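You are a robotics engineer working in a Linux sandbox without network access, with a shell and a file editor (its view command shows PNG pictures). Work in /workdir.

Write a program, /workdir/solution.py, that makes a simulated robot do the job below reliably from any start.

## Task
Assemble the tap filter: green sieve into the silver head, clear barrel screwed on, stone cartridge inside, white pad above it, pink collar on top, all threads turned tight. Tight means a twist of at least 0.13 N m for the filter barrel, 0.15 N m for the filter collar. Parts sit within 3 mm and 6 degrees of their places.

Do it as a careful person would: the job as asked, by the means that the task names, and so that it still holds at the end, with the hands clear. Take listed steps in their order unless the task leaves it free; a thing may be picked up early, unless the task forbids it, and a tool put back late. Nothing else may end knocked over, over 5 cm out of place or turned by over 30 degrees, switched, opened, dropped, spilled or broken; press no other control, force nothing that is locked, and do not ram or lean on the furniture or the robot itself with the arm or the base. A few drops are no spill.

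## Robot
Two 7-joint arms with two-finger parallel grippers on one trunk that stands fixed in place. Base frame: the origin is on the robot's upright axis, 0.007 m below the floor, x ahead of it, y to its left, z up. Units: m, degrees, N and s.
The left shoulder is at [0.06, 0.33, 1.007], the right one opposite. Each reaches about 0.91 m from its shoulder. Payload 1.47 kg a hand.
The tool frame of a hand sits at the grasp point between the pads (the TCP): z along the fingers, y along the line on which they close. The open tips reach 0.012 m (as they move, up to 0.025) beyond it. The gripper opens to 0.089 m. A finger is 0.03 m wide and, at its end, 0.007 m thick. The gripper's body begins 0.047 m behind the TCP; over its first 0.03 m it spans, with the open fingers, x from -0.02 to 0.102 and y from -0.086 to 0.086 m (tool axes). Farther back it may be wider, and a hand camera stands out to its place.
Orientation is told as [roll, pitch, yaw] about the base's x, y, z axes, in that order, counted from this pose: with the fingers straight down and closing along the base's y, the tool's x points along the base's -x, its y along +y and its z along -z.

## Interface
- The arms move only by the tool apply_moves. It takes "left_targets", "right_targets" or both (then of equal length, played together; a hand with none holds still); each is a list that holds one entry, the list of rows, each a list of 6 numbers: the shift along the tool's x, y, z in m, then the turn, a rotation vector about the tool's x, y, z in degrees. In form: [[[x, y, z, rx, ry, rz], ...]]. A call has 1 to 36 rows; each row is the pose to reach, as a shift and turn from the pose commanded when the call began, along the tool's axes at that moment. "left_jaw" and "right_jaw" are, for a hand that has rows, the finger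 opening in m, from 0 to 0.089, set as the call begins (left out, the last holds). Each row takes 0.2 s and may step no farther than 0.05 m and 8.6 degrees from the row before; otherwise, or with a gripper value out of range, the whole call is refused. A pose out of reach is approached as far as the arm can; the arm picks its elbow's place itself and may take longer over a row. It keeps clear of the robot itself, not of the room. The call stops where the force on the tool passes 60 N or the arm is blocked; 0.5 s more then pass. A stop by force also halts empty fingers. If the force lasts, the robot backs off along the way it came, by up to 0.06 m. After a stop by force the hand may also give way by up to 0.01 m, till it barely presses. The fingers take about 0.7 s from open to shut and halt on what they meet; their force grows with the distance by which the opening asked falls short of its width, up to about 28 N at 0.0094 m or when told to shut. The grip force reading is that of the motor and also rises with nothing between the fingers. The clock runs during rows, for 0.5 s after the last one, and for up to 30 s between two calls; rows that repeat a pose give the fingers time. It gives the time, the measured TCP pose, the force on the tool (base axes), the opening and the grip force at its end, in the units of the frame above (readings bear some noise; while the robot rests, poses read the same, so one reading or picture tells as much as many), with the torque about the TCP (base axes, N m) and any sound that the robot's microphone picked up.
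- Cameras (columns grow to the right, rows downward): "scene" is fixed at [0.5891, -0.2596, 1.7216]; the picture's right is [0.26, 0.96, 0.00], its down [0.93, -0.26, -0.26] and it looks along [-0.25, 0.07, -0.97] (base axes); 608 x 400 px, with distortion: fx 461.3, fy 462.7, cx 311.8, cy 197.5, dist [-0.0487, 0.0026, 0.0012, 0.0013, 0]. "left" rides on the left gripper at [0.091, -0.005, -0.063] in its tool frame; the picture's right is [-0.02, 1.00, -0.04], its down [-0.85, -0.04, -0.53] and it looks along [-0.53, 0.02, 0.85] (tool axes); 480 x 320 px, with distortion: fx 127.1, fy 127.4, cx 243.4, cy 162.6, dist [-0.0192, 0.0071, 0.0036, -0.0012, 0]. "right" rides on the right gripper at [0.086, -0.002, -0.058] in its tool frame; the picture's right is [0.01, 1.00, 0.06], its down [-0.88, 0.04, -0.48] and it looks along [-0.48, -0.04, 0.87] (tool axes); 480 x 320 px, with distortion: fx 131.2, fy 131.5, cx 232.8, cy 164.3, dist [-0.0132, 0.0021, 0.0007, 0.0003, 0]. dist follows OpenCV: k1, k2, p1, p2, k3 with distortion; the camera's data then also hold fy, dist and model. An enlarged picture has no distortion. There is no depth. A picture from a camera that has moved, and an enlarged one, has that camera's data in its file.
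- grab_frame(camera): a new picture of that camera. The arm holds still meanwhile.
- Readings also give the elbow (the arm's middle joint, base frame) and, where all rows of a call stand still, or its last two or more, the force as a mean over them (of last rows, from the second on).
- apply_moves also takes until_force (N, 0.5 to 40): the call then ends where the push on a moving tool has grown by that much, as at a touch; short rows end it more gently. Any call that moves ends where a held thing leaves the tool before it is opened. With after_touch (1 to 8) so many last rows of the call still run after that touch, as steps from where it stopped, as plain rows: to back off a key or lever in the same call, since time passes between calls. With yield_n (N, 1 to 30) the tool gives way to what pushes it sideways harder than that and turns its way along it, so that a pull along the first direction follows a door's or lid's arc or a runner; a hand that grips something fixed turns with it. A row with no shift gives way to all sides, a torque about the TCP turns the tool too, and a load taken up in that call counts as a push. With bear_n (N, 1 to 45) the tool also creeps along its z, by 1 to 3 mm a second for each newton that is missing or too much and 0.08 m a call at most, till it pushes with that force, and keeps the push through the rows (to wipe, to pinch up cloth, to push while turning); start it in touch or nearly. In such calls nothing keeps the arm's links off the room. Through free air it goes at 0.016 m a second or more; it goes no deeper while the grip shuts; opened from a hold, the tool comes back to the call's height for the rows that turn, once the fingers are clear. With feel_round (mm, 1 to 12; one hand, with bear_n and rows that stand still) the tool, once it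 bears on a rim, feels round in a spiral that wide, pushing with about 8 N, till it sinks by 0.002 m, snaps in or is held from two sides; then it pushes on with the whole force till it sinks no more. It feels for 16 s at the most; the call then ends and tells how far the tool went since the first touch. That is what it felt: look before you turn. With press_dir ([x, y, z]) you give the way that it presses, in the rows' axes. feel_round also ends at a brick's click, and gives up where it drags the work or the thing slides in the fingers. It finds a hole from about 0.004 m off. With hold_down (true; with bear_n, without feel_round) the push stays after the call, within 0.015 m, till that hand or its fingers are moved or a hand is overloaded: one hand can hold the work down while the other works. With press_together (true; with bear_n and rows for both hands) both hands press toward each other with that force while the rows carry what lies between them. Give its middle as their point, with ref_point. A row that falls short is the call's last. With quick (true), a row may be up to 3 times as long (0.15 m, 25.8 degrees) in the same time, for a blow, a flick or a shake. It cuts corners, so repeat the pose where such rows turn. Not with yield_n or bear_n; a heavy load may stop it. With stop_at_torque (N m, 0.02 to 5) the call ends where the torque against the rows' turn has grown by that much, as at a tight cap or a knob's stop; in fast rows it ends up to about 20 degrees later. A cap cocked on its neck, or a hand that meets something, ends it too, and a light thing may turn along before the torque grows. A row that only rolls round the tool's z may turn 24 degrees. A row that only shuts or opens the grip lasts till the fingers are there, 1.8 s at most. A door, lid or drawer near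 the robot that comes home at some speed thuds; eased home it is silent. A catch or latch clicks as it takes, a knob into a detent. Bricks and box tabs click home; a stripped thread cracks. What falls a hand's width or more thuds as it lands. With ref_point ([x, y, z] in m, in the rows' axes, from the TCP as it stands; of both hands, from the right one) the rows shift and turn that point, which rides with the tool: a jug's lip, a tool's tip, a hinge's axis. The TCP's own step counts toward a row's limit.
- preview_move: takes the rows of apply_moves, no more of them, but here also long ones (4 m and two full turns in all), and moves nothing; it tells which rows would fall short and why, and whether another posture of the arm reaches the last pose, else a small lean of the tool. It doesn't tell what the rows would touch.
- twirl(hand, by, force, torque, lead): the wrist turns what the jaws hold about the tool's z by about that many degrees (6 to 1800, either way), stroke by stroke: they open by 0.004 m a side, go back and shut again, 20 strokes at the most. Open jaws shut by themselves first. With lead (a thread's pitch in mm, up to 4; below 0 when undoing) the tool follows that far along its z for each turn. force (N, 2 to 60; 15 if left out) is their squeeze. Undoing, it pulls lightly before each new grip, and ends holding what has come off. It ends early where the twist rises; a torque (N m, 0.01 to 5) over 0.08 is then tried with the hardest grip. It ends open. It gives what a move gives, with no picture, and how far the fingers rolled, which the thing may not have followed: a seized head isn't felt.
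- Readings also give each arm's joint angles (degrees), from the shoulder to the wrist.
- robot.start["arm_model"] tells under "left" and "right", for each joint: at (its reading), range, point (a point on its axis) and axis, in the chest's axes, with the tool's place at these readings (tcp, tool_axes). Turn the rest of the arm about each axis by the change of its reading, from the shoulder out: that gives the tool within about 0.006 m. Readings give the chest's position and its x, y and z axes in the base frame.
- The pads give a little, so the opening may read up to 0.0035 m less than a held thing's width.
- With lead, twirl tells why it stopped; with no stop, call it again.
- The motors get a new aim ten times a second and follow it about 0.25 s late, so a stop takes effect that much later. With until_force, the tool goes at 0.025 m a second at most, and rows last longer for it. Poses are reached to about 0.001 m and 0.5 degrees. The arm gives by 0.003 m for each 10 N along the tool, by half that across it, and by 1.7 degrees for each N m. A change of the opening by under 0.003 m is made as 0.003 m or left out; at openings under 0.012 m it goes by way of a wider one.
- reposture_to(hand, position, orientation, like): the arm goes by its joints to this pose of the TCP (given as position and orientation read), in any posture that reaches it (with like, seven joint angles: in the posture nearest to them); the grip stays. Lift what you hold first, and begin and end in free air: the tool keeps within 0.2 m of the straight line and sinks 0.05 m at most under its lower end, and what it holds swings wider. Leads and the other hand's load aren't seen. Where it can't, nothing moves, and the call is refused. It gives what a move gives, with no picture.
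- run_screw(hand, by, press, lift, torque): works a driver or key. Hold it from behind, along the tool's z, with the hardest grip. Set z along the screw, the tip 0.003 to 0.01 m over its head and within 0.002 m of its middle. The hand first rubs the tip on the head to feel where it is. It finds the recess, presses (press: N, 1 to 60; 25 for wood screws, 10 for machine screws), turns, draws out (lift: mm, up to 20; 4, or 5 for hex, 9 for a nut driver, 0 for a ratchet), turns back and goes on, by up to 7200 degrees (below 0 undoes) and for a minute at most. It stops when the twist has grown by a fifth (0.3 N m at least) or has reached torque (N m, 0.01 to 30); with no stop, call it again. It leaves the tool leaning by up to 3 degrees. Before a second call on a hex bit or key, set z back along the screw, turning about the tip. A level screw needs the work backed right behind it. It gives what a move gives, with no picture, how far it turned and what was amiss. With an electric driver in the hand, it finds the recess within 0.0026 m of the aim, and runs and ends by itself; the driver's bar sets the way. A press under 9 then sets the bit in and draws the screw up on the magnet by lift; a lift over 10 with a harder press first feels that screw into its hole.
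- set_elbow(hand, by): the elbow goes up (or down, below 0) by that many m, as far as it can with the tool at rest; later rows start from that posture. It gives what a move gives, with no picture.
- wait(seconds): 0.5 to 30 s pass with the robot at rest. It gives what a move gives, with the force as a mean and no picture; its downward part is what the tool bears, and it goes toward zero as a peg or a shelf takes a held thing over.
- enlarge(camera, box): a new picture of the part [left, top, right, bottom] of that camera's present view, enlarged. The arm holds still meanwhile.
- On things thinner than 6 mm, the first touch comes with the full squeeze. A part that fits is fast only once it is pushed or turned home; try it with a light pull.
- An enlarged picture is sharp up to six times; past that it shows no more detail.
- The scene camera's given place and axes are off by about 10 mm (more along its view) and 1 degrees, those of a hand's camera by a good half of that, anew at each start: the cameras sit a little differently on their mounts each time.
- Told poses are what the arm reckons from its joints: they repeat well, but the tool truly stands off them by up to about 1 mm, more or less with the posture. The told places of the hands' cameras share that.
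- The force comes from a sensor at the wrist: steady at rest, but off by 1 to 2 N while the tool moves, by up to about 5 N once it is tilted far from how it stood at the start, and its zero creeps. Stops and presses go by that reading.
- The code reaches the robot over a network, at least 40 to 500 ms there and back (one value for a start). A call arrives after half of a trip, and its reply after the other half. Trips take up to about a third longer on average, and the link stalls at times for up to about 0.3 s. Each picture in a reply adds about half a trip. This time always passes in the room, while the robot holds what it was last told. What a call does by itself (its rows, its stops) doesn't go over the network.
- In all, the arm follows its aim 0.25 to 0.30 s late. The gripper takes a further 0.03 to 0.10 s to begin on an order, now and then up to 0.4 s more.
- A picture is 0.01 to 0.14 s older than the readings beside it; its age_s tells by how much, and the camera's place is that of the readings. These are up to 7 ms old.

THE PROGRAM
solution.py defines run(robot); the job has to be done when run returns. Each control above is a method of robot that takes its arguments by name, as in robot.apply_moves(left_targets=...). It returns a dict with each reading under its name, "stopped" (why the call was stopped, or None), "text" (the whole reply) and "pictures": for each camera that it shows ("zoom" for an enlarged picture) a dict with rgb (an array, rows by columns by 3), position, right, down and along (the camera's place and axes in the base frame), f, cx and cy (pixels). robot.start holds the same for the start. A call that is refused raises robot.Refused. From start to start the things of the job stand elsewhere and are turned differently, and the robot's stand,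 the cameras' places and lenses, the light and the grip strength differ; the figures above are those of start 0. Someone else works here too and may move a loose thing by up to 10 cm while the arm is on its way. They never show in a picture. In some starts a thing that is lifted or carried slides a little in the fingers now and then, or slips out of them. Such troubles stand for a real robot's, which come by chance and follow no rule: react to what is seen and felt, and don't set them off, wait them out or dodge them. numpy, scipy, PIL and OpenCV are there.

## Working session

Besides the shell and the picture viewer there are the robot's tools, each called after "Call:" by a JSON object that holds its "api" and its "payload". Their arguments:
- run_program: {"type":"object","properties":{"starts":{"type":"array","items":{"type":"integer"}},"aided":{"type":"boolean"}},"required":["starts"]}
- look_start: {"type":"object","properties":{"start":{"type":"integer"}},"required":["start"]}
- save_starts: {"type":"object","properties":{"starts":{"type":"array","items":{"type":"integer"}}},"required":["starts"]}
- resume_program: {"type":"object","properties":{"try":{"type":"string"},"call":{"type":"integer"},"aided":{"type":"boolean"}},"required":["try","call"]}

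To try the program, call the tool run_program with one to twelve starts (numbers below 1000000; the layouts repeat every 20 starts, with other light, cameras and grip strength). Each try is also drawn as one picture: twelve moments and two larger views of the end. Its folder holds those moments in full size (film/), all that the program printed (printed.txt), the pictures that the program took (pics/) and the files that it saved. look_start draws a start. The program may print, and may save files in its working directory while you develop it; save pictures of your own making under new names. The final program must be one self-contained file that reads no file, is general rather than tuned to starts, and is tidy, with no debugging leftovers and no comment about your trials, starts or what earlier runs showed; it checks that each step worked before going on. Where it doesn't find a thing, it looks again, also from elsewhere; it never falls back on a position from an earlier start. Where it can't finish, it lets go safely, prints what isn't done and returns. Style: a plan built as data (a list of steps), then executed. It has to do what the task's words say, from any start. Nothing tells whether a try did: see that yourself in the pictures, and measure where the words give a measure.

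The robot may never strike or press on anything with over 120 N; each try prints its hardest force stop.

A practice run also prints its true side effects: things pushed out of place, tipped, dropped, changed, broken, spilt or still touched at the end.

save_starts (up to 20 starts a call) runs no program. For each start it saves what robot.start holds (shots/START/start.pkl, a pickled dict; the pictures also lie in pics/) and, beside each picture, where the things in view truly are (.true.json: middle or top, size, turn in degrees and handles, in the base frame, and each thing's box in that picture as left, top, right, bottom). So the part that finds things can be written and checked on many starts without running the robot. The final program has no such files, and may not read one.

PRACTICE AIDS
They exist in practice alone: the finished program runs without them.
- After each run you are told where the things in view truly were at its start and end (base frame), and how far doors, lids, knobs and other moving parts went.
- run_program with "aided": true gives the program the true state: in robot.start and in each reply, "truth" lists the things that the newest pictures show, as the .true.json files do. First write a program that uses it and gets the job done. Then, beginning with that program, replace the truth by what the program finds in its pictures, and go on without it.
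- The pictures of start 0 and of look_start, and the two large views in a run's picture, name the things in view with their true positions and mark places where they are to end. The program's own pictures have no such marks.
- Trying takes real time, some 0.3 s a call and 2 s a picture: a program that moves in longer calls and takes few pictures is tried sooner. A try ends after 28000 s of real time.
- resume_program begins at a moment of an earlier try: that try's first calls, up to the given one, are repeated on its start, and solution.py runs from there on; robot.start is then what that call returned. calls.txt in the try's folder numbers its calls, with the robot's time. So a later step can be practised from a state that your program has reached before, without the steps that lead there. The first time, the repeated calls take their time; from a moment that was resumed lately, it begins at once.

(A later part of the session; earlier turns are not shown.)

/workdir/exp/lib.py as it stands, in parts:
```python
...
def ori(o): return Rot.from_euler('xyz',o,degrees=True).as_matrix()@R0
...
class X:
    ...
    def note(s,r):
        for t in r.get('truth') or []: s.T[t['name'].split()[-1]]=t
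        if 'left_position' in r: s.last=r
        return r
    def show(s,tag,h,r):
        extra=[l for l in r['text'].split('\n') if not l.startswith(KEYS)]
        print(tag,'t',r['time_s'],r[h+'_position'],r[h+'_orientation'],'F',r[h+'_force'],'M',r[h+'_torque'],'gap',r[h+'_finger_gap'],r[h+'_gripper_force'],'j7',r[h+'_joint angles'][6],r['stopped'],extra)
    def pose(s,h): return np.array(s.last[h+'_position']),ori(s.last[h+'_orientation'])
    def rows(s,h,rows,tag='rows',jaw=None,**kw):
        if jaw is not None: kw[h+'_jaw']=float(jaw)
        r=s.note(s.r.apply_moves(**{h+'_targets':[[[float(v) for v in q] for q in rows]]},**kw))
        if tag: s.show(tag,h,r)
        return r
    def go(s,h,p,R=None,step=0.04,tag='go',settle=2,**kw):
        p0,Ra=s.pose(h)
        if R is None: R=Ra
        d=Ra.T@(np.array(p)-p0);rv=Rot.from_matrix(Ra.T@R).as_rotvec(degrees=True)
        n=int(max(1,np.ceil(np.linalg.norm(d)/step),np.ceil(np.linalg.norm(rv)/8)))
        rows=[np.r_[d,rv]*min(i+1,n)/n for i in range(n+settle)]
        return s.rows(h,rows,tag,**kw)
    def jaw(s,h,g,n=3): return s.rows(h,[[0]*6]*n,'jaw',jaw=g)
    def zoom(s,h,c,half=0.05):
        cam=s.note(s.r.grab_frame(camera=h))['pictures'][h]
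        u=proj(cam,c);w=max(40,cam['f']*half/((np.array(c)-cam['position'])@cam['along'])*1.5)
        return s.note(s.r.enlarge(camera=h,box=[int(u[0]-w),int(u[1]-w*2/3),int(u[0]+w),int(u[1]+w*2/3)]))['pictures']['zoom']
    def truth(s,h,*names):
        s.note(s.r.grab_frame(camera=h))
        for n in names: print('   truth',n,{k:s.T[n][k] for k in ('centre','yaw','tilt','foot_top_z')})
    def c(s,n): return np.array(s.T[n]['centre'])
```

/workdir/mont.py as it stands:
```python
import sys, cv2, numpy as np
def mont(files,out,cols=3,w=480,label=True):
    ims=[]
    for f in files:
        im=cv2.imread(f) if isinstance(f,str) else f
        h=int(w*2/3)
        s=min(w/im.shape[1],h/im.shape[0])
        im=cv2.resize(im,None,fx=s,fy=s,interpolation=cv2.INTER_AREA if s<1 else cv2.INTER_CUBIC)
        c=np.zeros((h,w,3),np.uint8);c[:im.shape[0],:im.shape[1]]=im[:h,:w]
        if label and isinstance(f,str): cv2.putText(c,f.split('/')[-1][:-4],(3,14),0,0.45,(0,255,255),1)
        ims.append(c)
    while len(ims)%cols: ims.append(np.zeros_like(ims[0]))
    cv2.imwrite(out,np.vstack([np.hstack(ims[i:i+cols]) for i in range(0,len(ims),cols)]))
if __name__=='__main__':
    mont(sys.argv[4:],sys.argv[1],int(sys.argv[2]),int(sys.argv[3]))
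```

```bash
cd /workdir; head -n 62 runs/005_start10/printed.txt | cut -c1-230; python3 mont.py tmp/a.png 3 480 runs/005_start10/pics/*_zoom.png
```

```text
go t 2.7 [0.3498, 0.35, 1.0799] [0.1, 0.0, -0.1] F [0.0, 0.0, 0.1] M [0.0, 0.0, -0.01] gap 0.0889 0.1 j7 -167.6 None []
go t 5.0 [0.53, -0.1595, 0.8956] [0.0, 0.0, -0.1] F [-0.2, -0.1, -0.1] M [0.02, -0.03, 0.01] gap 0.0889 0.0 j7 -133.9 None []
go t 6.7 [0.5302, -0.1599, 0.7961] [0.0, 0.0, -0.1] F [-0.2, -0.2, -0.3] M [0.03, -0.03, 0.0] gap 0.0889 0.0 j7 -127.6 None []
touch t 12.7 [0.5298, -0.16, 0.7684] [0.0, 0.0, 0.3] F [-0.1, -0.9, 0.5] M [0.11, -0.04, 0.0] gap 0.0889 0.0 j7 -125.8 stopped in row 26 (right hand): the force on the tool changed by as much as was asked; the commanded pose now l
rows t 14.1 [0.5298, -0.16, 0.7684] [0.0, 0.0, 0.4] F [-0.1, -0.7, 0.3] M [0.1, -0.01, 0.0] gap 0.0889 0.1 j7 -125.8 None []
go t 15.4 [0.53, -0.1603, 0.7953] [0.0, 0.0, -0.1] F [-0.3, -0.3, -0.2] M [0.05, -0.05, 0.0] gap 0.0889 0.1 j7 -127.0 None []
go t 16.7 [0.5301, -0.1603, 0.7967] [0.0, 0.0, -0.1] F [-0.5, -0.4, 0.0] M [0.06, -0.08, 0.0] gap 0.0499 0.1 j7 -127.1 None []
touch t 20.8 [0.53, -0.16, 0.7788] [0.1, 0.0, -0.1] F [-0.6, -0.7, 0.6] M [0.06, -0.1, 0.01] gap 0.0499 0.1 j7 -125.7 stopped in row 17 (right hand): the force on the tool changed by as much as was asked; the commanded pose now li
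rows t 22.1 [0.5299, -0.1599, 0.7788] [0.0, 0.0, -0.1] F [-0.8, -0.2, 0.1] M [0.02, -0.1, 0.01] gap 0.0499 0.0 j7 -125.7 None []
go t 23.5 [0.5296, -0.1602, 0.7958] [0.0, 0.0, -0.1] F [-0.1, -0.2, -0.3] M [0.03, -0.01, 0.0] gap 0.0499 0.2 j7 -126.7 None []
go t 24.9 [0.531, -0.1594, 0.7959] [0.0, 0.0, -0.1] F [-0.4, -0.1, 0.0] M [0.02, -0.06, 0.0] gap 0.03 0.0 j7 -126.8 None []
touch t 28.7 [0.5295, -0.16, 0.7807] [0.1, 0.0, 0.3] F [-0.4, -0.2, 0.1] M [0.01, -0.07, 0.01] gap 0.03 0.1 j7 -126.0 stopped in row 16 (right hand): the force on the tool changed by as much as was asked; the commanded pose now li
rows t 30.0 [0.5295, -0.1599, 0.7808] [0.0, 0.0, 0.4] F [-0.5, -0.1, -0.2] M [0.01, -0.07, 0.01] gap 0.03 0.0 j7 -126.0 None []
go t 31.4 [0.5299, -0.1601, 0.7958] [0.0, 0.0, -0.1] F [-0.3, 0.0, -0.3] M [0.0, -0.05, 0.01] gap 0.03 0.0 j7 -126.5 None []
go t 33.1 [0.5303, -0.16, 0.8959] [0.0, 0.0, -0.2] F [-0.8, 0.2, -0.1] M [-0.03, -0.11, 0.0] gap 0.03 0.1 j7 -132.7 None []
go t 35.2 [0.4753, -0.3383, 0.8863] [0.2, -0.1, -0.1] F [0.0, 0.0, -0.4] M [-0.01, 0.01, 0.0] gap 0.0749 0.0 j7 -148.4 None []
   truth sieve {'centre': [0.475, -0.338, 0.766], 'yaw': -8.0, 'tilt': 0, 'foot_top_z': [0.756, 0.775]}
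go t 36.9 [0.4753, -0.3377, 0.8557] [-0.3, 0.2, 0.4] F [0.0, -0.3, 0.1] M [0.04, 0.0, 0.0] gap 0.0749 0.1 j7 -147.5 None []
go t 39.0 [0.4745, -0.3379, 0.7922] [0.2, 0.0, -0.1] F [0.1, -0.1, -0.4] M [0.01, 0.01, 0.01] gap 0.0749 0.1 j7 -143.1 None []
go t 40.3 [0.4754, -0.3386, 0.7924] [0.2, 0.0, -0.1] F [-0.4, 0.0, -0.4] M [0.0, -0.06, 0.0] gap 0.0749 0.1 j7 -143.2 None []
jaw t 42.0 [0.4754, -0.3386, 0.7925] [0.2, 0.0, -0.1] F [-0.2, 0.0, -0.3] M [-0.01, -0.03, 0.0] gap 0.03 27.4 j7 -143.2 None []
go t 43.8 [0.475, -0.3371, 0.8959] [-0.3, -0.2, -0.1] F [-0.3, 0.0, -0.2] M [0.0, -0.06, -0.01] gap 0.03 28.2 j7 -148.8 None []
   truth sieve {'centre': [0.475, -0.337, 0.869], 'yaw': -8.0, 'tilt': 1, 'foot_top_z': [0.859, 0.879]}
go t 46.6 [0.5018, -0.0766, 0.8948] [0.0, -0.1, -0.1] F [0.0, -0.2, 0.1] M [0.03, 0.0, 0.0] gap 0.03 28.2 j7 -124.6 None []
go t 48.6 [0.5029, -0.0777, 0.8205] [-0.2, 0.2, 0.4] F [-0.4, 0.2, -0.6] M [-0.02, -0.07, 0.0] gap 0.03 27.8 j7 -121.2 None []
insert t 54.0 [0.5039, -0.0766, 0.805] [0.3, 0.0, -0.1] F [0.0, -0.2, 0.5] M [-0.01, -0.01, 0.01] gap 0.03 28.3 j7 -119.6 stopped in row 20 (right hand): the force on the tool changed by as much as was asked; the commanded pose no
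   truth head {'centre': [0.503, -0.076, 0.768], 'yaw': 68.0, 'tilt': 0, 'foot_top_z': [0.756, 0.78]}
   truth sieve {'centre': [0.503, -0.077, 0.778], 'yaw': -8.0, 'tilt': 0, 'foot_top_z': [0.768, 0.788]}
feel t 71.5 [0.5044, -0.077, 0.8047] [0.2, -0.2, -0.2] F [0.9, 0.4, 8.0] M [-0.04, -0.05, -0.01] gap 0.03 27.6 j7 -118.1 None ['the right tool went since the first touch: [-0.0003, -0.0013, 0.0]']
   truth head {'centre': [0.504, -0.077, 0.768], 'yaw': 68.0, 'tilt': 0, 'foot_top_z': [0.756, 0.78]}
   truth sieve {'centre': [0.504, -0.077, 0.778], 'yaw': -8.0, 'tilt': 0, 'foot_top_z': [0.768, 0.787]}
rows t 73.5 [0.5018, -0.0787, 0.8048] [0.1, 0.0, -0.1] F [-0.6, 0.2, 2.2] M [-0.01, -0.13, 0.0] gap 0.03 28.2 j7 -118.2 None []
jaw t 75.1 [0.5019, -0.0785, 0.8039] [0.1, 0.0, -0.1] F [-0.4, -0.3, -0.4] M [0.04, -0.06, 0.0] gap 0.0499 0.1 j7 -118.1 None []
go t 76.6 [0.5024, -0.0789, 0.854] [0.1, 0.0, -0.1] F [-0.5, 0.1, 0.3] M [-0.02, -0.07, 0.0] gap 0.0499 0.0 j7 -120.9 None []
   truth head {'centre': [0.502, -0.082, 0.768], 'yaw': 68.0, 'tilt': 0, 'foot_top_z': [0.756, 0.78]}
   truth sieve {'centre': [0.502, -0.082, 0.769], 'yaw': -12.0, 'tilt': 0, 'foot_top_z': [0.76, 0.779]}
go t 78.9 [0.5023, -0.0792, 0.8939] [0.1, 0.0, -0.1] F [-0.5, -0.1, -0.7] M [0.01, -0.07, -0.01] gap 0.0499 0.0 j7 -123.5 None []
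go t 80.7 [0.4271, -0.0369, 0.8856] [0.1, 0.0, 0.4] F [0.2, -0.2, 0.1] M [0.03, 0.02, 0.0] gap 0.0749 0.2 j7 -115.6 None []
   truth barrel {'centre': [0.427, -0.037, 0.782], 'yaw': -16.0, 'tilt': 0, 'foot_top_z': [0.756, 0.808]}
go t 82.2 [0.4262, -0.0374, 0.856] [-0.3, 0.2, -0.1] F [0.1, 0.3, 0.0] M [-0.05, 0.01, 0.0] gap 0.0749 0.0 j7 -113.1 None []
go t 84.3 [0.4272, -0.0371, 0.8059] [0.1, -0.1, -0.1] F [-0.5, 0.1, 0.0] M [-0.02, -0.08, 0.0] gap 0.0749 0.0 j7 -109.1 None []
go t 85.6 [0.4273, -0.0371, 0.806] [0.1, -0.1, -0.1] F [-0.4, 0.0, 0.0] M [0.0, -0.07, 0.0] gap 0.0749 0.0 j7 -109.1 None []
jaw t 87.3 [0.4274, -0.0369, 0.8062] [0.2, -0.1, -0.1] F [-0.6, 0.0, 0.1] M [0.0, -0.1, 0.0] gap 0.0456 27.8 j7 -109.1 None []
go t 89.1 [0.4272, -0.0368, 0.896] [-0.2, 0.2, 0.0] F [-0.1, -0.3, -0.3] M [0.04, -0.01, -0.01] gap 0.0456 27.2 j7 -115.7 None []
   truth barrel {'centre': [0.427, -0.037, 0.872], 'yaw': -16.0, 'tilt': 1, 'foot_top_z': [0.845, 0.898]}
go t 91.1 [0.502, -0.0814, 0.896] [-0.3, -0.2, 0.1] F [-0.5, 0.2, -0.4] M [-0.04, -0.08, 0.0] gap 0.0456 27.9 j7 -123.9 None []
go t 92.6 [0.5023, -0.0812, 0.8361] [0.3, 0.0, 0.1] F [-0.1, 0.0, -0.4] M [0.0, -0.02, 0.0] gap 0.0456 27.8 j7 -121.0 None []
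insert t 95.8 [0.5029, -0.082, 0.8287] [0.4, 0.0, 0.0] F [-0.6, 0.4, 0.4] M [-0.06, -0.15, 0.0] gap 0.0456 28.1 j7 -120.5 stopped in row 10 (right hand): the force on the tool changed by as much as was asked; the commanded pose no
   truth head {'centre': [0.502, -0.082, 0.768], 'yaw': 71.0, 'tilt': 1, 'foot_top_z': [0.756, 0.78]}
   truth barrel {'centre': [0.502, -0.082, 0.804], 'yaw': -16.0, 'tilt': 1, 'foot_top_z': [0.778, 0.83]}
feel t 113.5 [0.5034, -0.0822, 0.8284] [0.2, -0.4, -0.6] F [1.0, 1.0, 6.0] M [0.02, -0.05, -0.01] gap 0.0456 28.2 j7 -118.5 None ['the right tool went since the first touch: [-0.0005, -0.0015, -0.0001]']
   truth head {'centre': [0.503, -0.082, 0.768], 'yaw': 75.0, 'tilt': 0, 'foot_top_z': [0.756, 0.78]}
   truth barrel {'centre': [0.503, -0.082, 0.804], 'yaw': -17.0, 'tilt': 0, 'foot_top_z': [0.778, 0.83]}
turn t 116.3 [0.5039, -0.0813, 0.8283] [0.3, -0.2, -29.8] F [-0.2, -0.1, 13.8] M [-0.07, -0.03, 0.01] gap 0.0456 28.2 j7 -91.7 None []
   truth head {'centre': [0.504, -0.081, 0.768], 'yaw': 74.0, 'tilt': 0, 'foot_top_z': [0.756, 0.78]}
   truth barrel {'centre': [0.504, -0.081, 0.804], 'yaw': -46.0, 'tilt': 0, 'foot_top_z': [0.778, 0.83]}
turn t 118.5 [0.504, -0.0812, 0.8281] [0.4, 0.2, -59.8] F [-1.4, -0.2, 13.6] M [-0.22, -0.1, 0.01] gap 0.0456 28.0 j7 -64.5 None []
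   truth head {'centre': [0.504, -0.081, 0.768], 'yaw': 74.0, 'tilt': 0, 'foot_top_z': [0.756, 0.78]}
   truth barrel {'centre': [0.504, -0.081, 0.803], 'yaw': -76.0, 'tilt': 0, 'foot_top_z': [0.777, 0.829]}
turn t 120.7 [0.5043, -0.0808, 0.8279] [0.2, 0.1, -89.8] F [-1.7, -1.4, 16.9] M [-0.1, -0.04, 0.0] gap 0.0456 27.3 j7 -36.9 None []
   truth head {'centre': [0.504, -0.081, 0.768], 'yaw': 73.0, 'tilt': 0, 'foot_top_z': [0.756, 0.78]}
   truth barrel {'centre': [0.504, -0.081, 0.803], 'yaw': -106.0, 'tilt': 0, 'foot_top_z': [0.777, 0.829]}
```

View /workdir/tmp/a.png

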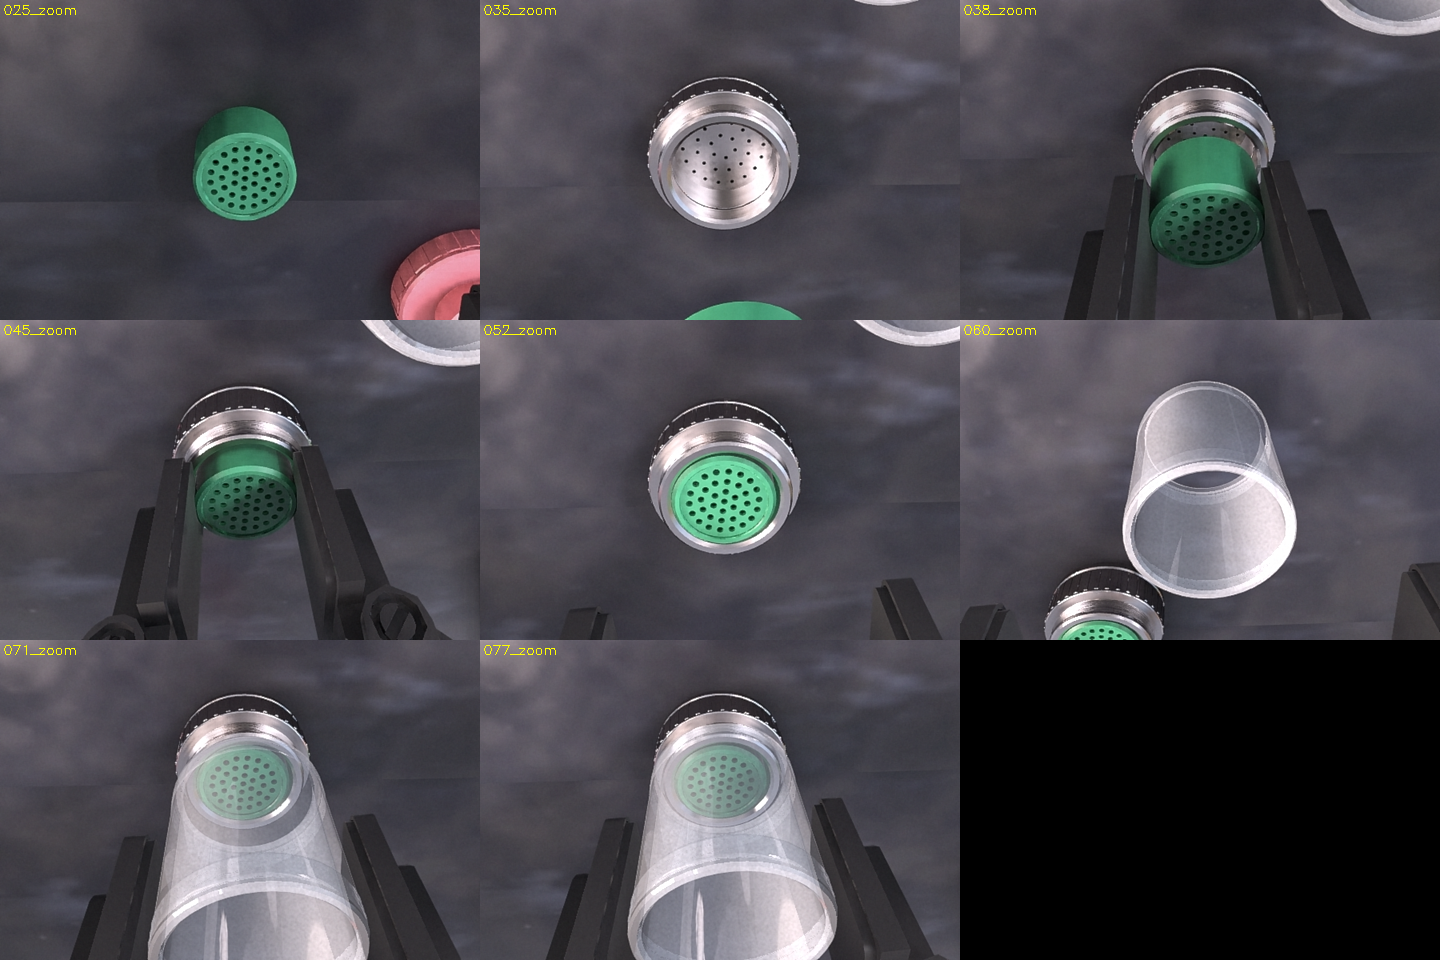

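```bash
cd /workdir; cat > exp/e2.py <<'EOF'
def run(robot):
    x=X(robot);h='right'
    x.rows(h,[[0,0,0,0,0,10*k] for k in range(1,13)],'turn',bear_n=15,stop_at_torque=0.08)
    x.truth(h,'head','barrel')
    r=x.note(robot.twirl(hand=h,by=180,force=15,lead=2));x.show('twirl',h,r)
    x.truth(h,'head','barrel')
    for i in range(5):
        x.rows(h,[[0]*6]*2+[[0,0,0,0,0,-20*k] for k in range(1,10)],'back',jaw=0.056)
        x.truth(h,'head','barrel')
        x.jaw(h,0)
        r=x.rows(h,[[0,0,0,0,0,6*k] for k in range(1,31)],'turn',bear_n=20,stop_at_torque=0.08)
        x.truth(h,'head','barrel')
        if r['stopped']: break
    for i in range(8):
        r=x.rows(h,[[0,0,0,0,0,min(k,4)*1.5] for k in range(1,7)],'tight',bear_n=30,hold_down=True)
        x.truth(h,'head','barrel')
    x.zoom(h,x.c('head')+[0,0,0.02])
EOF
cat exp/lib.py exp/e2.py > solution.py; tail -n 2 runs/005_start10/calls.txt
```

```text
71 122.9 s apply_moves
72 123.0 s grab_frame
```

Call:
{"api": "resume_program", "payload": {"try": "runs/005_start10", "call": 72, "aided": true}}

```text
start 10: the program ran to its end; ended at 206 s after 42 calls; force stops 0; side effects: tf head is still touched; tf barrel is still touched; picture: runs/006_start10/film.png
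truly, at the start (base frame, m): filter head middle [0.503, -0.077, 0.768], turned 68.0 degrees; filter sieve middle [0.475, -0.338, 0.766], turned -8.0 degrees; stone cartridge middle [0.472, -0.216, 0.772], turned -42.0 degrees; filter pad middle [0.335, -0.409, 0.761], turned 69.0 degrees; filter barrel middle [0.427, -0.037, 0.782], turned -16.0 degrees; filter collar middle [0.543, -0.258, 0.768], turned -50.0 degrees; measuring jug middle [0.662, -0.283, 0.828], turned -145.0 degrees; kitchen scale tare button middle [0.594, 0.066, 0.775], slid to -0.0 (shut 0.0, open 0.002); dial middle [0.704, -0.122, 0.803], turned to 0.0 degrees (shut 0.0, open 355.0); kitchen timer middle [0.704, -0.122, 0.773], turned -122.0 degrees; kitchen scale middle [0.66, 0.144, 0.765], turned -73.0 degrees; rice cooker heat dial middle [0.764, -0.392, 0.807], turned to 210.0 degrees (shut 210.0, open 0.0)
truly, at the end (base frame, m): filter head middle [0.518, -0.071, 0.768], turned -129.0 degrees; filter sieve middle [0.519, -0.071, 0.77], turned 146.0 degrees; stone cartridge middle [0.472, -0.216, 0.772], turned -42.0 degrees; filter pad middle [0.335, -0.409, 0.761], turned 69.0 degrees; filter barrel middle [0.518, -0.071, 0.799], turned 50.0 degrees; filter collar middle [0.543, -0.258, 0.768], turned -50.0 degrees; kitchen scale tare button middle [0.594, 0.066, 0.775], slid to -0.0 (shut 0.0, open 0.002); kitchen timer middle [0.704, -0.122, 0.773], turned -122.0 degrees; dial middle [0.704, -0.122, 0.803], turned to 0.0 degrees (shut 0.0, open 355.0); kitchen scale middle [0.66, 0.144, 0.765], turned -73.0 degrees; measuring jug middle [0.662, -0.283, 0.828], turned -145.0 degrees; top drawer middle [0.529, 0.148, 0.625], slid to 0.0 (shut 0.0, open 0.38); middle drawer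 middle [0.496, 0.15, 0.478], slid to 0.0329 (shut 0.0, open 0.38); rice cooker heat dial middle [0.764, -0.392, 0.807], turned to 210.0 degrees (shut 210.0, open 0.0); food cupboard door middle [0.304, -0.302, 0.472], turned to 0.0 degrees (shut 0.0, open 88.0)
truly, parts that move: kitchen scale tare button slides from 0 (shut) to 2 (open) mm: -0 at the start, -0 to -0 on the way, -0 at the end; dial turns from 0 (shut) to 355 (open) degrees: 0 at the start, 0 to 0 on the way, 0 at the end; rice cooker heat dial turns from 210 (shut) to 0 (open) degrees: 210 at the start, 210 to 210 on the way, 210 at the end; top drawer slides from 0 (shut) to 380 (open) mm: 0 at the start, 0 to 0 on the way, 0 at the end; food cupboard door turns from 0 (shut) to 88 (open) degrees: 0 at the start, 0 to 0 on the way, 0 at the end; middle drawer slides from 0 (shut) to 380 (open) mm: 32.9 at the start, 32.9 to 32.9 on the way, 32.9 at the end
'foot_top_z': [0.773, 0.825]}
tight t 194.0 [0.5135, -0.0694, 0.7836] [0.0, 2.1, -160.0] F [-0.8, -1.4, 30.6] M [-0.32, -0.2, -0.04] gap 0.0445 28.4 j7 46.6 None ['hardest press of base, trunk or arm so far: 41 N', 'stops so far: 3']
   truth head {'centre': [0.517, -0.068, 0.768], 'yaw': -100.0, 'tilt': 0, 'foot_top_z': [0.756, 0.78]}
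   truth barrel {'centre': [0.517, -0.068, 0.799], 'yaw': 80.0, 'tilt': 0, 'foot_top_z': [0.773, 0.825]}
tight t 196.2 [0.5144, -0.0697, 0.7836] [0.0, 2.1, -165.9] F [0.4, -3.0, 31.3] M [-0.05, -0.04, -0.11] gap 0.0445 27.9 j7 52.3 None ['hardest press of base, trunk or arm so far: 41 N', 'stops so far: 3']
   truth head {'centre': [0.518, -0.069, 0.768], 'yaw': -106.0, 'tilt': 0, 'foot_top_z': [0.756, 0.78]}
   truth barrel {'centre': [0.518, -0.069, 0.799], 'yaw': 74.0, 'tilt': 0, 'foot_top_z': [0.773, 0.825]}
tight t 198.6 [0.5144, -0.0698, 0.7836] [-0.1, 2.1, -172.1] F [-0.5, -2.0, 32.3] M [-0.71, 0.01, 0.04] gap 0.0445 28.4 j7 58.1 None ['hardest press of base, trunk or arm so far: 41 N', 'stops so far: 3']
   truth head {'centre': [0.518, -0.069, 0.768], 'yaw': -112.0, 'tilt': 0, 'foot_top_z': [0.756, 0.78]}
   truth barrel {'centre': [0.518, -0.069, 0.799], 'yaw': 68.0, 'tilt': 0, 'foot_top_z': [0.773, 0.825]}
tight t 200.8 [0.5145, -0.0699, 0.7836] [-0.1, 2.1, -178.0] F [-0.3, -3.0, 31.8] M [0.11, -0.03, -0.03] gap 0.0445 27.7 j7 63.8 None ['hardest press of base, trunk or arm so far: 41 N', 'stops so far: 3']
   truth head {'centre': [0.518, -0.07, 0.768], 'yaw': -118.0, 'tilt': 0, 'foot_top_z': [0.756, 0.78]}
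   truth barrel {'centre': [0.518, -0.07, 0.799], 'yaw': 62.0, 'tilt': 0, 'foot_top_z': [0.773, 0.825]}
tight t 203.0 [0.515, -0.0701, 0.7837] [-0.1, 2.1, 176.1] F [1.2, 0.0, 31.3] M [-0.58, 0.18, 0.05] gap 0.0445 27.7 j7 69.3 None ['hardest press of base, trunk or arm so far: 41 N', 'stops so far: 3']
   truth head {'centre': [0.518, -0.07, 0.768], 'yaw': -123.0, 'tilt': 0, 'foot_top_z': [0.756, 0.78]}
   truth barrel {'centre': [0.518, -0.07, 0.799], 'yaw': 56.0, 'tilt': 0, 'foot_top_z': [0.773, 0.825]}
tight t 205.3 [0.5149, -0.0705, 0.7837] [-0.3, 2.1, 170.2] F [2.2, -0.4, 30.5] M [-0.72, -0.05, 0.11] gap 0.0445 28.0 j7 74.7 None ['hardest press of base, trunk or arm so far: 41 N', 'stops so far: 3']
   truth head {'centre': [0.518, -0.071, 0.768], 'yaw': -129.0, 'tilt': 0, 'foot_top_z': [0.756, 0.78]}
   truth barrel {'centre': [0.518, -0.071, 0.799], 'yaw': 50.0, 'tilt': 0, 'foot_top_z': [0.773, 0.825]}
```

```bash
cd /workdir; head -n 52 runs/006_start10/printed.txt | sed "s/'centre': //; s/'foot_top_z'//" | cut -c1-200 | awk '/truth head/{printf "%s", $0; next}{print}'; grep -m1 twirl runs/006_start10/printed.txt
```

```text
turn t 126.3 [0.5048, -0.081, 0.8271] [-0.4, 0.0, 120.2] F [-1.2, 0.6, 15.2] M [-0.1, 0.06, 0.01] gap 0.0456 27.9 j7 103.0 None []
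   truth head {[0.505, -0.081, 0.768], 'yaw': 73.0, 'tilt': 1, : [0.755, 0.78]}   truth barrel {[0.505, -0.081, 0.803], 'yaw': 104.0, 'tilt': 1, : [0.776, 0.829]}
twirl t 143.3 [0.5057, -0.0812, 0.8266] [-0.3, -0.3, 120.0] F [0.1, 0.1, -0.1] M [-0.01, 0.01, 0.0] gap 0.0675 0.0 j7 113.1 None ['fingers rolled: 180.0', 'strokes: 2']
   truth head {[0.505, -0.081, 0.768], 'yaw': -56.0, 'tilt': 0, : [0.756, 0.78]}   truth barrel {[0.505, -0.081, 0.802], 'yaw': -76.0, 'tilt': 0, : [0.776, 0.828]}
back t 146.5 [0.5053, -0.0792, 0.8272] [0.3, 0.4, -100.8] F [-0.4, -0.1, -0.1] M [0.01, -0.07, 0.0] gap 0.0558 0.0 j7 -12.5 stopped in row 11 (right hand): the arm was blocked (upper arm on something 
   truth head {[0.505, -0.081, 0.768], 'yaw': -56.0, 'tilt': 0, : [0.756, 0.78]}   truth barrel {[0.505, -0.081, 0.802], 'yaw': -76.0, 'tilt': 0, : [0.776, 0.828]}
jaw t 148.3 [0.506, -0.08, 0.8275] [0.4, 0.1, -100.9] F [-0.1, 0.1, -0.3] M [-0.01, -0.02, 0.0] gap 0.0452 27.5 j7 -12.4 None ['the right upper arm leant on something, up to 33 N', 'hardest press of b
turn t 155.0 [0.5083, -0.0768, 0.8253] [-0.8, -0.7, 79.5] F [-1.6, -0.5, 18.9] M [-0.07, -0.02, 0.01] gap 0.0449 28.3 j7 151.9 None ['the right upper arm leant on something, up to 27 N', 'hardest pres
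   truth head {[0.509, -0.075, 0.768], 'yaw': -60.0, 'tilt': 0, : [0.756, 0.78]}   truth barrel {[0.509, -0.075, 0.801], 'yaw': 105.0, 'tilt': 0, : [0.775, 0.827]}
back t 158.9 [0.5047, -0.0789, 0.8147] [0.4, 0.4, -116.8] F [-0.5, 0.5, -0.4] M [-0.09, -0.08, 0.0] gap 0.0562 0.0 j7 4.4 stopped in row 11 (right hand): the arm was blocked (upper arm on something ou
   truth head {[0.507, -0.075, 0.768], 'yaw': -58.0, 'tilt': 0, : [0.756, 0.78]}   truth barrel {[0.507, -0.075, 0.801], 'yaw': 107.0, 'tilt': 0, : [0.775, 0.827]}
jaw t 160.7 [0.5044, -0.0773, 0.8154] [0.6, 0.6, -116.5] F [0.2, -0.1, 1.7] M [-0.09, 0.0, 0.01] gap 0.0456 27.8 j7 4.4 None ['the right upper arm leant on something, up to 41 N', 'hardest press of ba
turn t 167.9 [0.5104, -0.076, 0.8136] [-1.1, -1.1, 63.3] F [2.0, 0.7, 20.1] M [-0.16, 0.12, 0.02] gap 0.0456 28.0 j7 169.7 None ['the right upper arm leant on something, up to 39 N', 'hardest press of
   truth head {[0.509, -0.079, 0.768], 'yaw': -64.0, 'tilt': 1, : [0.755, 0.78]}   truth barrel {[0.509, -0.079, 0.8], 'yaw': -73.0, 'tilt': 1, : [0.774, 0.827]}
back t 171.8 [0.5047, -0.0786, 0.8017] [0.4, 0.5, -134.8] F [-0.1, 0.0, -0.3] M [0.01, -0.03, 0.0] gap 0.0558 0.1 j7 22.8 stopped in row 11 (right hand): the arm was blocked (upper arm on something ou
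   truth head {[0.508, -0.079, 0.768], 'yaw': -65.0, 'tilt': 0, : [0.756, 0.78]}   truth barrel {[0.508, -0.079, 0.8], 'yaw': -74.0, 'tilt': 0, : [0.774, 0.826]}
jaw t 173.6 [0.5042, -0.0785, 0.802] [0.4, 0.4, -134.8] F [0.0, 0.2, 0.0] M [-0.01, -0.03, 0.0] gap 0.0445 27.9 j7 22.9 None ['the right upper arm leant on something, up to 20 N', 'hardest press of ba
turn t 180.4 [0.5096, -0.0759, 0.8009] [-0.4, -1.1, 50.8] F [1.6, 1.8, 16.7] M [-0.01, 0.12, 0.0] gap 0.0445 28.1 j7 176.0 None ['right hand out of reach, approached as far as the arm can: row 30 (row
   truth head {[0.508, -0.077, 0.768], 'yaw': -71.0, 'tilt': 0, : [0.756, 0.78]}   truth barrel {[0.508, -0.077, 0.799], 'yaw': 111.0, 'tilt': 0, : [0.773, 0.825]}
back t 184.2 [0.5054, -0.0788, 0.7887] [0.5, 0.5, -129.4] F [-1.0, 0.2, -0.2] M [-0.02, -0.15, 0.01] gap 0.0558 0.2 j7 16.9 None ['hardest press of base, trunk or arm so far: 41 N', 'stops so far: 3']
   truth head {[0.508, -0.077, 0.768], 'yaw': -71.0, 'tilt': 0, : [0.756, 0.78]}   truth barrel {[0.508, -0.077, 0.799], 'yaw': 111.0, 'tilt': 0, : [0.774, 0.825]}
jaw t 186.1 [0.5053, -0.079, 0.7883] [0.5, 0.5, -129.6] F [-0.6, 0.5, -0.2] M [-0.07, -0.09, 0.0] gap 0.0445 27.9 j7 17.0 None ['hardest press of base, trunk or arm so far: 41 N', 'stops so far: 3']
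turn t 187.5 [0.5076, -0.0749, 0.7882] [0.4, 1.1, -141.9] F [-0.2, 0.0, 0.0] M [0.01, -0.05, 0.0] gap 0.0445 27.7 j7 29.0 stopped in row 4 (right hand): the torque grew by the amount asked; the comman
   truth head {[0.51, -0.073, 0.768], 'yaw': -83.0, 'tilt': 0, : [0.756, 0.78]}   truth barrel {[0.51, -0.073, 0.8], 'yaw': 99.0, 'tilt': 0, : [0.773, 0.826]}
tight t 189.7 [0.5116, -0.0714, 0.7837] [0.1, 2.1, -148.0] F [-2.1, -2.7, 27.1] M [0.03, 0.1, 0.01] gap 0.0445 28.3 j7 35.2 None ['hardest press of base, trunk or arm so far: 41 N', 'stops so far: 3']
   truth head {[0.515, -0.069, 0.768], 'yaw': -88.0, 'tilt': 0, : [0.756, 0.78]}   truth barrel {[0.515, -0.069, 0.799], 'yaw': 92.0, 'tilt': 0, : [0.773, 0.825]}
tight t 191.8 [0.5131, -0.0696, 0.7836] [0.1, 2.1, -154.2] F [-1.9, -1.4, 30.6] M [0.09, 0.17, -0.1] gap 0.0445 27.5 j7 41.2 None ['hardest press of base, trunk or arm so far: 41 N', 'stops so far: 3'
   truth head {[0.516, -0.068, 0.768], 'yaw': -94.0, 'tilt': 0, : [0.756, 0.78]}   truth barrel {[0.516, -0.068, 0.799], 'yaw': 86.0, 'tilt': 0, : [0.773, 0.825]}
tight t 194.0 [0.5135, -0.0694, 0.7836] [0.0, 2.1, -160.0] F [-0.8, -1.4, 30.6] M [-0.32, -0.2, -0.04] gap 0.0445 28.4 j7 46.6 None ['hardest press of base, trunk or arm so far: 41 N', 'stops so far: 
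   truth head {[0.517, -0.068, 0.768], 'yaw': -100.0, 'tilt': 0, : [0.756, 0.78]}   truth barrel {[0.517, -0.068, 0.799], 'yaw': 80.0, 'tilt': 0, : [0.773, 0.825]}
tight t 196.2 [0.5144, -0.0697, 0.7836] [0.0, 2.1, -165.9] F [0.4, -3.0, 31.3] M [-0.05, -0.04, -0.11] gap 0.0445 27.9 j7 52.3 None ['hardest press of base, trunk or arm so far: 41 N', 'stops so far: 
   truth head {[0.518, -0.069, 0.768], 'yaw': -106.0, 'tilt': 0, : [0.756, 0.78]}   truth barrel {[0.518, -0.069, 0.799], 'yaw': 74.0, 'tilt': 0, : [0.773, 0.825]}
tight t 198.6 [0.5144, -0.0698, 0.7836] [-0.1, 2.1, -172.1] F [-0.5, -2.0, 32.3] M [-0.71, 0.01, 0.04] gap 0.0445 28.4 j7 58.1 None ['hardest press of base, trunk or arm so far: 41 N', 'stops so far: 
   truth head {[0.518, -0.069, 0.768], 'yaw': -112.0, 'tilt': 0, : [0.756, 0.78]}   truth barrel {[0.518, -0.069, 0.799], 'yaw': 68.0, 'tilt': 0, : [0.773, 0.825]}
tight t 200.8 [0.5145, -0.0699, 0.7836] [-0.1, 2.1, -178.0] F [-0.3, -3.0, 31.8] M [0.11, -0.03, -0.03] gap 0.0445 27.7 j7 63.8 None ['hardest press of base, trunk or arm so far: 41 N', 'stops so far:
   truth head {[0.518, -0.07, 0.768], 'yaw': -118.0, 'tilt': 0, : [0.756, 0.78]}   truth barrel {[0.518, -0.07, 0.799], 'yaw': 62.0, 'tilt': 0, : [0.773, 0.825]}
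twirl t 143.3 [0.5057, -0.0812, 0.8266] [-0.3, -0.3, 120.0] F [0.1, 0.1, -0.1] M [-0.01, 0.01, 0.0] gap 0.0675 0.0 j7 113.1 None ['fingers rolled: 180.0', 'strokes: 2']
```

```bash
cd /workdir; grep -m1 blocked runs/006_start10/printed.txt | cut -c150-; grep -m1 "out of reach" runs/006_start10/printed.txt | cut -c120-; ls runs/006_start10/film
```

```text
hand): the arm was blocked (upper arm on something outside); the commanded pose is now the measured one ['the right upper arm leant on something, up to 33 N', 'hardest press of base, trunk or arm so far: 33 N', 'stops so far: 1', 'stopped in row 11 (right hand): the arm was blocked (upper arm on something outside); the commanded pose is now the measured one']
6.0 None ['right hand out of reach, approached as far as the arm can: row 30 (row 30: joint 1, 7 at its end (1 is at the shoulder); short by 0.0 m and 5.0 degrees)', 'the right upper arm leant on something, up to 18 N', 'hardest press of base, trunk or arm so far: 41 N', 'stops so far: 3']
00_0s.png
01_13s.png
02_29s.png
03_40s.png
04_54s.png
05_77s.png
06_87s.png
07_113s.png
08_143s.png
09_168s.png
10_192s.png
11_206s.png
```

View /workdir/runs/006_start10/film.png

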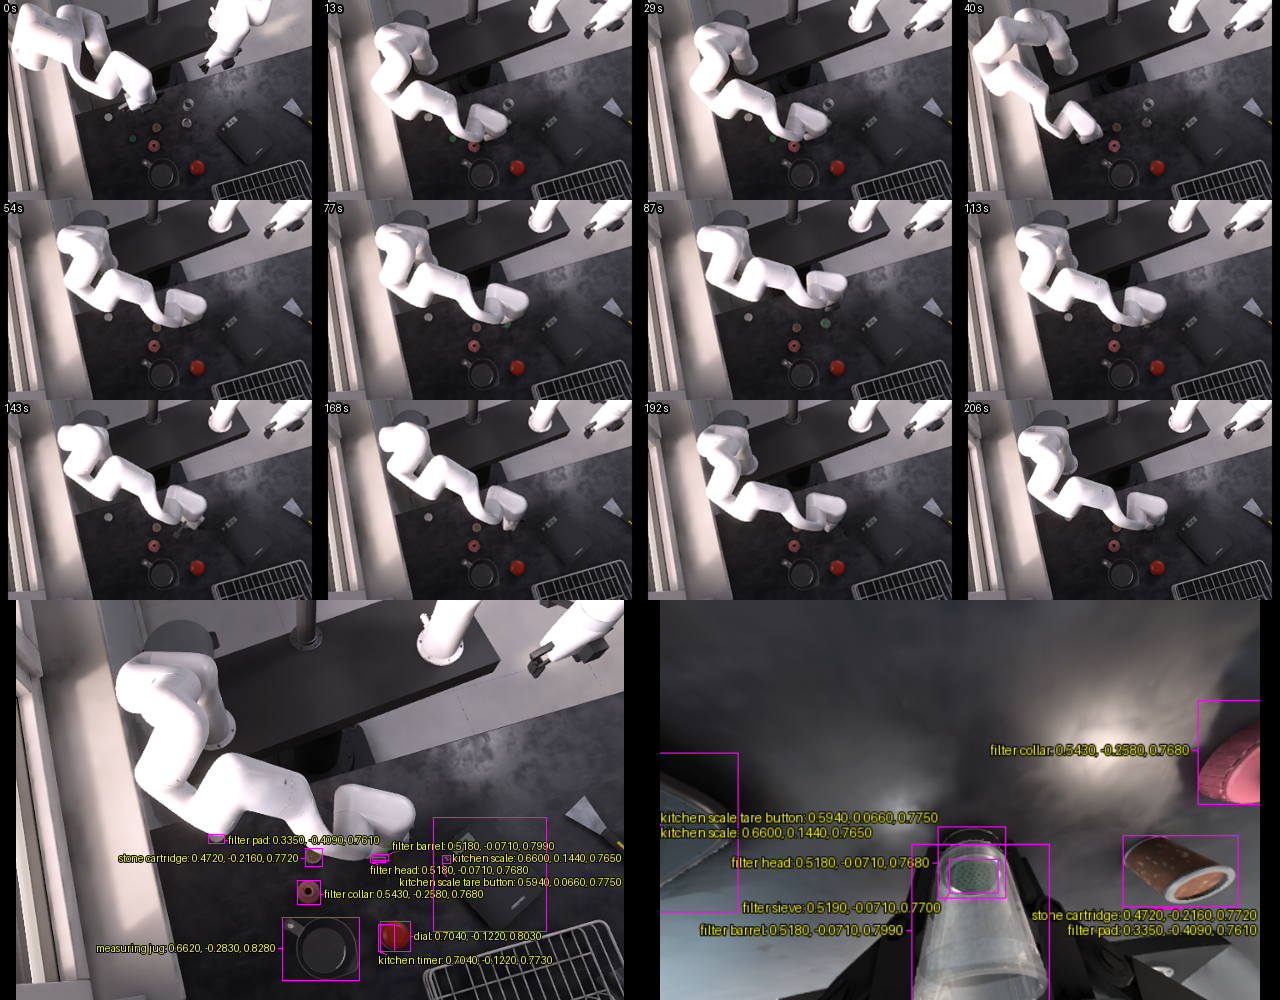

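```bash
cd /workdir; sed -i "s/'j7',r\[h+'_joint angles'\]\[6\]/'q',[round(v) for v in r[h+'_joint angles']]/" exp/lib.py; cat > exp/e3.py <<'EOF'
def run(robot):
    x=X(robot);h='left'
    z0=x.T['head']['foot_top_z'][0]
    R=ori([0,0,0])
    # pictures of the left hand from the right camera
    x.go('left',[0.42,0.12,1.0],R)
    x.go('right',[0.42,-0.2,1.05],ori([0,0,90]))
    x.go('right',[0.42,-0.14,1.02],Rot.from_euler('x',45,degrees=True).as_matrix()@ori([0,0,90]))
    for yaw,g in ((0,0.089),(-90,0.089),(-90,0.046),(-180,0.046)):
        x.go('left',[0.42,0.12,1.0],ori([0,0,yaw]),jaw=g)
        x.zoom('right',[0.42,0.12,1.12],0.17)
        print('POSE',json.dumps({k:v for k,v in x.last.items() if k.startswith(('left_','right_'))}))
        x.zoom('right',[0.42,0.12,1.06],0.09)
        x.note(robot.grab_frame(camera='scene'))
    x.go('left',[0.42,0.12,1.0],ori([0,0,-90]))
    x.go('right',[0.35,-0.28,1.05],ori([0,0,45]))
    c=x.c('head');R=ori([0,0,-30])
    x.go(h,[c[0],c[1],z0+0.14],R,jaw=0.075)
    x.truth(h,'head');c=x.c('head')
    x.go(h,[c[0],c[1],z0+0.028],R);x.go(h,[c[0],c[1],z0+0.028],R)
    x.jaw(h,0)
    for F in (10,20,30):
        x.rows(h,[[0]*6]*5,'press',bear_n=F,hold_down=True)
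        for i in range(4):
            x.rows(h,[[0,0,0,0,0,min(k,4)*1.5] for k in range(1,7)],'tight',bear_n=F,hold_down=True)
        x.truth(h,'head')
    for i in range(4):
        x.rows(h,[[0,0,0,0,0,min(k,4)*1.5] for k in range(1,7)],'plain')
    x.truth(h,'head')
EOF
cat exp/lib.py exp/e3.py > solution.py
```

```text
(no output)
```

Call:
{"api": "run_program", "payload": {"starts": [10], "aided": true}}

```text
start 10: the program crashed; ended at 8 s after 6 calls; force stops 0; side effects: none; picture: runs/007_start10/film.png
truly, at the start (base frame, m): filter head middle [0.503, -0.077, 0.768], turned 68.0 degrees; filter sieve middle [0.475, -0.338, 0.766], turned -8.0 degrees; stone cartridge middle [0.472, -0.216, 0.772], turned -42.0 degrees; filter pad middle [0.335, -0.409, 0.761], turned 69.0 degrees; filter barrel middle [0.427, -0.037, 0.782], turned -16.0 degrees; filter collar middle [0.543, -0.258, 0.768], turned -50.0 degrees; measuring jug middle [0.662, -0.283, 0.828], turned -145.0 degrees; kitchen scale tare button middle [0.594, 0.066, 0.775], slid to -0.0 (shut 0.0, open 0.002); dial middle [0.704, -0.122, 0.803], turned to 0.0 degrees (shut 0.0, open 355.0); kitchen timer middle [0.704, -0.122, 0.773], turned -122.0 degrees; kitchen scale middle [0.66, 0.144, 0.765], turned -73.0 degrees; rice cooker heat dial middle [0.764, -0.392, 0.807], turned to 210.0 degrees (shut 210.0, open 0.0)
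truly, at the end (base frame, m): filter head middle [0.503, -0.077, 0.768], turned 68.0 degrees; filter sieve middle [0.475, -0.338, 0.766], turned -8.0 degrees; stone cartridge middle [0.472, -0.216, 0.772], turned -42.0 degrees; filter pad middle [0.335, -0.409, 0.761], turned 69.0 degrees; filter barrel middle [0.427, -0.037, 0.782], turned -16.0 degrees; filter collar middle [0.543, -0.258, 0.768], turned -50.0 degrees; kitchen scale tare button middle [0.594, 0.066, 0.775], slid to -0.0 (shut 0.0, open 0.002); kitchen scale middle [0.66, 0.144, 0.765], turned -73.0 degrees; measuring jug middle [0.662, -0.283, 0.828], turned -145.0 degrees; dial middle [0.704, -0.122, 0.803], turned to 0.0 degrees (shut 0.0, open 355.0); top drawer middle [0.529, 0.148, 0.625], slid to 0.0 (shut 0.0, open 0.38); kitchen timer middle [0.704, -0.122, 0.773], turned -122.0 degrees
truly, parts that move: kitchen scale tare button slides from 0 (shut) to 2 (open) mm: -0 at the start, -0 to -0 on the way, -0 at the end; dial turns from 0 (shut) to 355 (open) degrees: 0 at the start, 0 to 0 on the way, 0 at the end; rice cooker heat dial turns from 210 (shut) to 0 (open) degrees: 210 at the start, 210 to 210 on the way, 210 at the end; top drawer slides from 0 (shut) to 380 (open) mm: 0 at the start, 0 to 0 on the way, 0 at the end
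go t 1.7 [0.4204, 0.1204, 1.0] [0.0, 0.0, -0.1] F [0.0, -0.3, 0.0] M [0.04, 0.0, 0.01] gap 0.0889 0.1 q [33, -11, -3, 123, -1, 68, -149] None []
go t 4.2 [0.4217, -0.226, 1.0485] [-0.1, 0.0, 41.3] F [-0.9, -0.4, -0.1] M [0.06, -0.13, -0.02] gap 0.0889 0.1 q [98, -50, -55, 120, -40, 93, -168] stopped in row 8 (right hand): the arm was blocked; the commanded pose is now the measured one ['the right upper arm leant on something, up to 44 N', 'hardest press of base, trunk or arm so far: 43 N', 'stops so far: 1', 'stopped in row 8 (right hand): the arm was blocked; the commanded pose is now the measured one']
go t 5.7 [0.4227, -0.2206, 1.0514] [-0.2, -0.2, 41.7] F [-0.8, 0.4, 0.3] M [-0.02, -0.12, 0.0] gap 0.0889 0.1 q [99, -50, -56, 120, -39, 93, -168] stopped in row 2 (right hand): the arm was blocked (upper arm on something outside); the commanded pose is now the measured one ['the right upper arm leant on something, up to 39 N', 'hardest press of base, trunk or arm so far: 43 N', 'stops so far: 2', 'stopped in row 2 (right hand): the arm was blocked (upper arm on something outside); the commanded pose is now the measured one']
go t 7.0 [0.4201, 0.1198, 1.0004] [0.0, 0.0, -0.1] F [-0.1, -0.2, 0.2] M [0.03, -0.02, 0.0] gap 0.0889 0.1 q [33, -11, -3, 123, -1, 68, -149] None ['the right upper arm leant on something, up to 22 N', 'hardest press of base, trunk or arm so far: 43 N', 'stops so far: 2']
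Traceback (most recent call last):
  File "solution.py", line 53, in run
    x.zoom('right',[0.42,0.12,1.12],0.17)
    ~~~~~~^^^^^^^^^^^^^^^^^^^^^^^^^^^^^^^
  File "solution.py", line 38, in zoom
    return s.note(s.r.enlarge(camera=h,box=[int(u[0]-w),int(u[1]-w*2/3),int(u[0]+w),int(u[1]+w*2/3)]))['pictures']['zoom']
                  ~~~~~~~~~~~^^^^^^^^^^^^^^^^^^^^^^^^^^^^^^^^^^^^^^^^^^^^^^^^^^^^^^^^^^^^^^^^^^^^^^^^
Refused: 684 is not a number from 0 to 480
```

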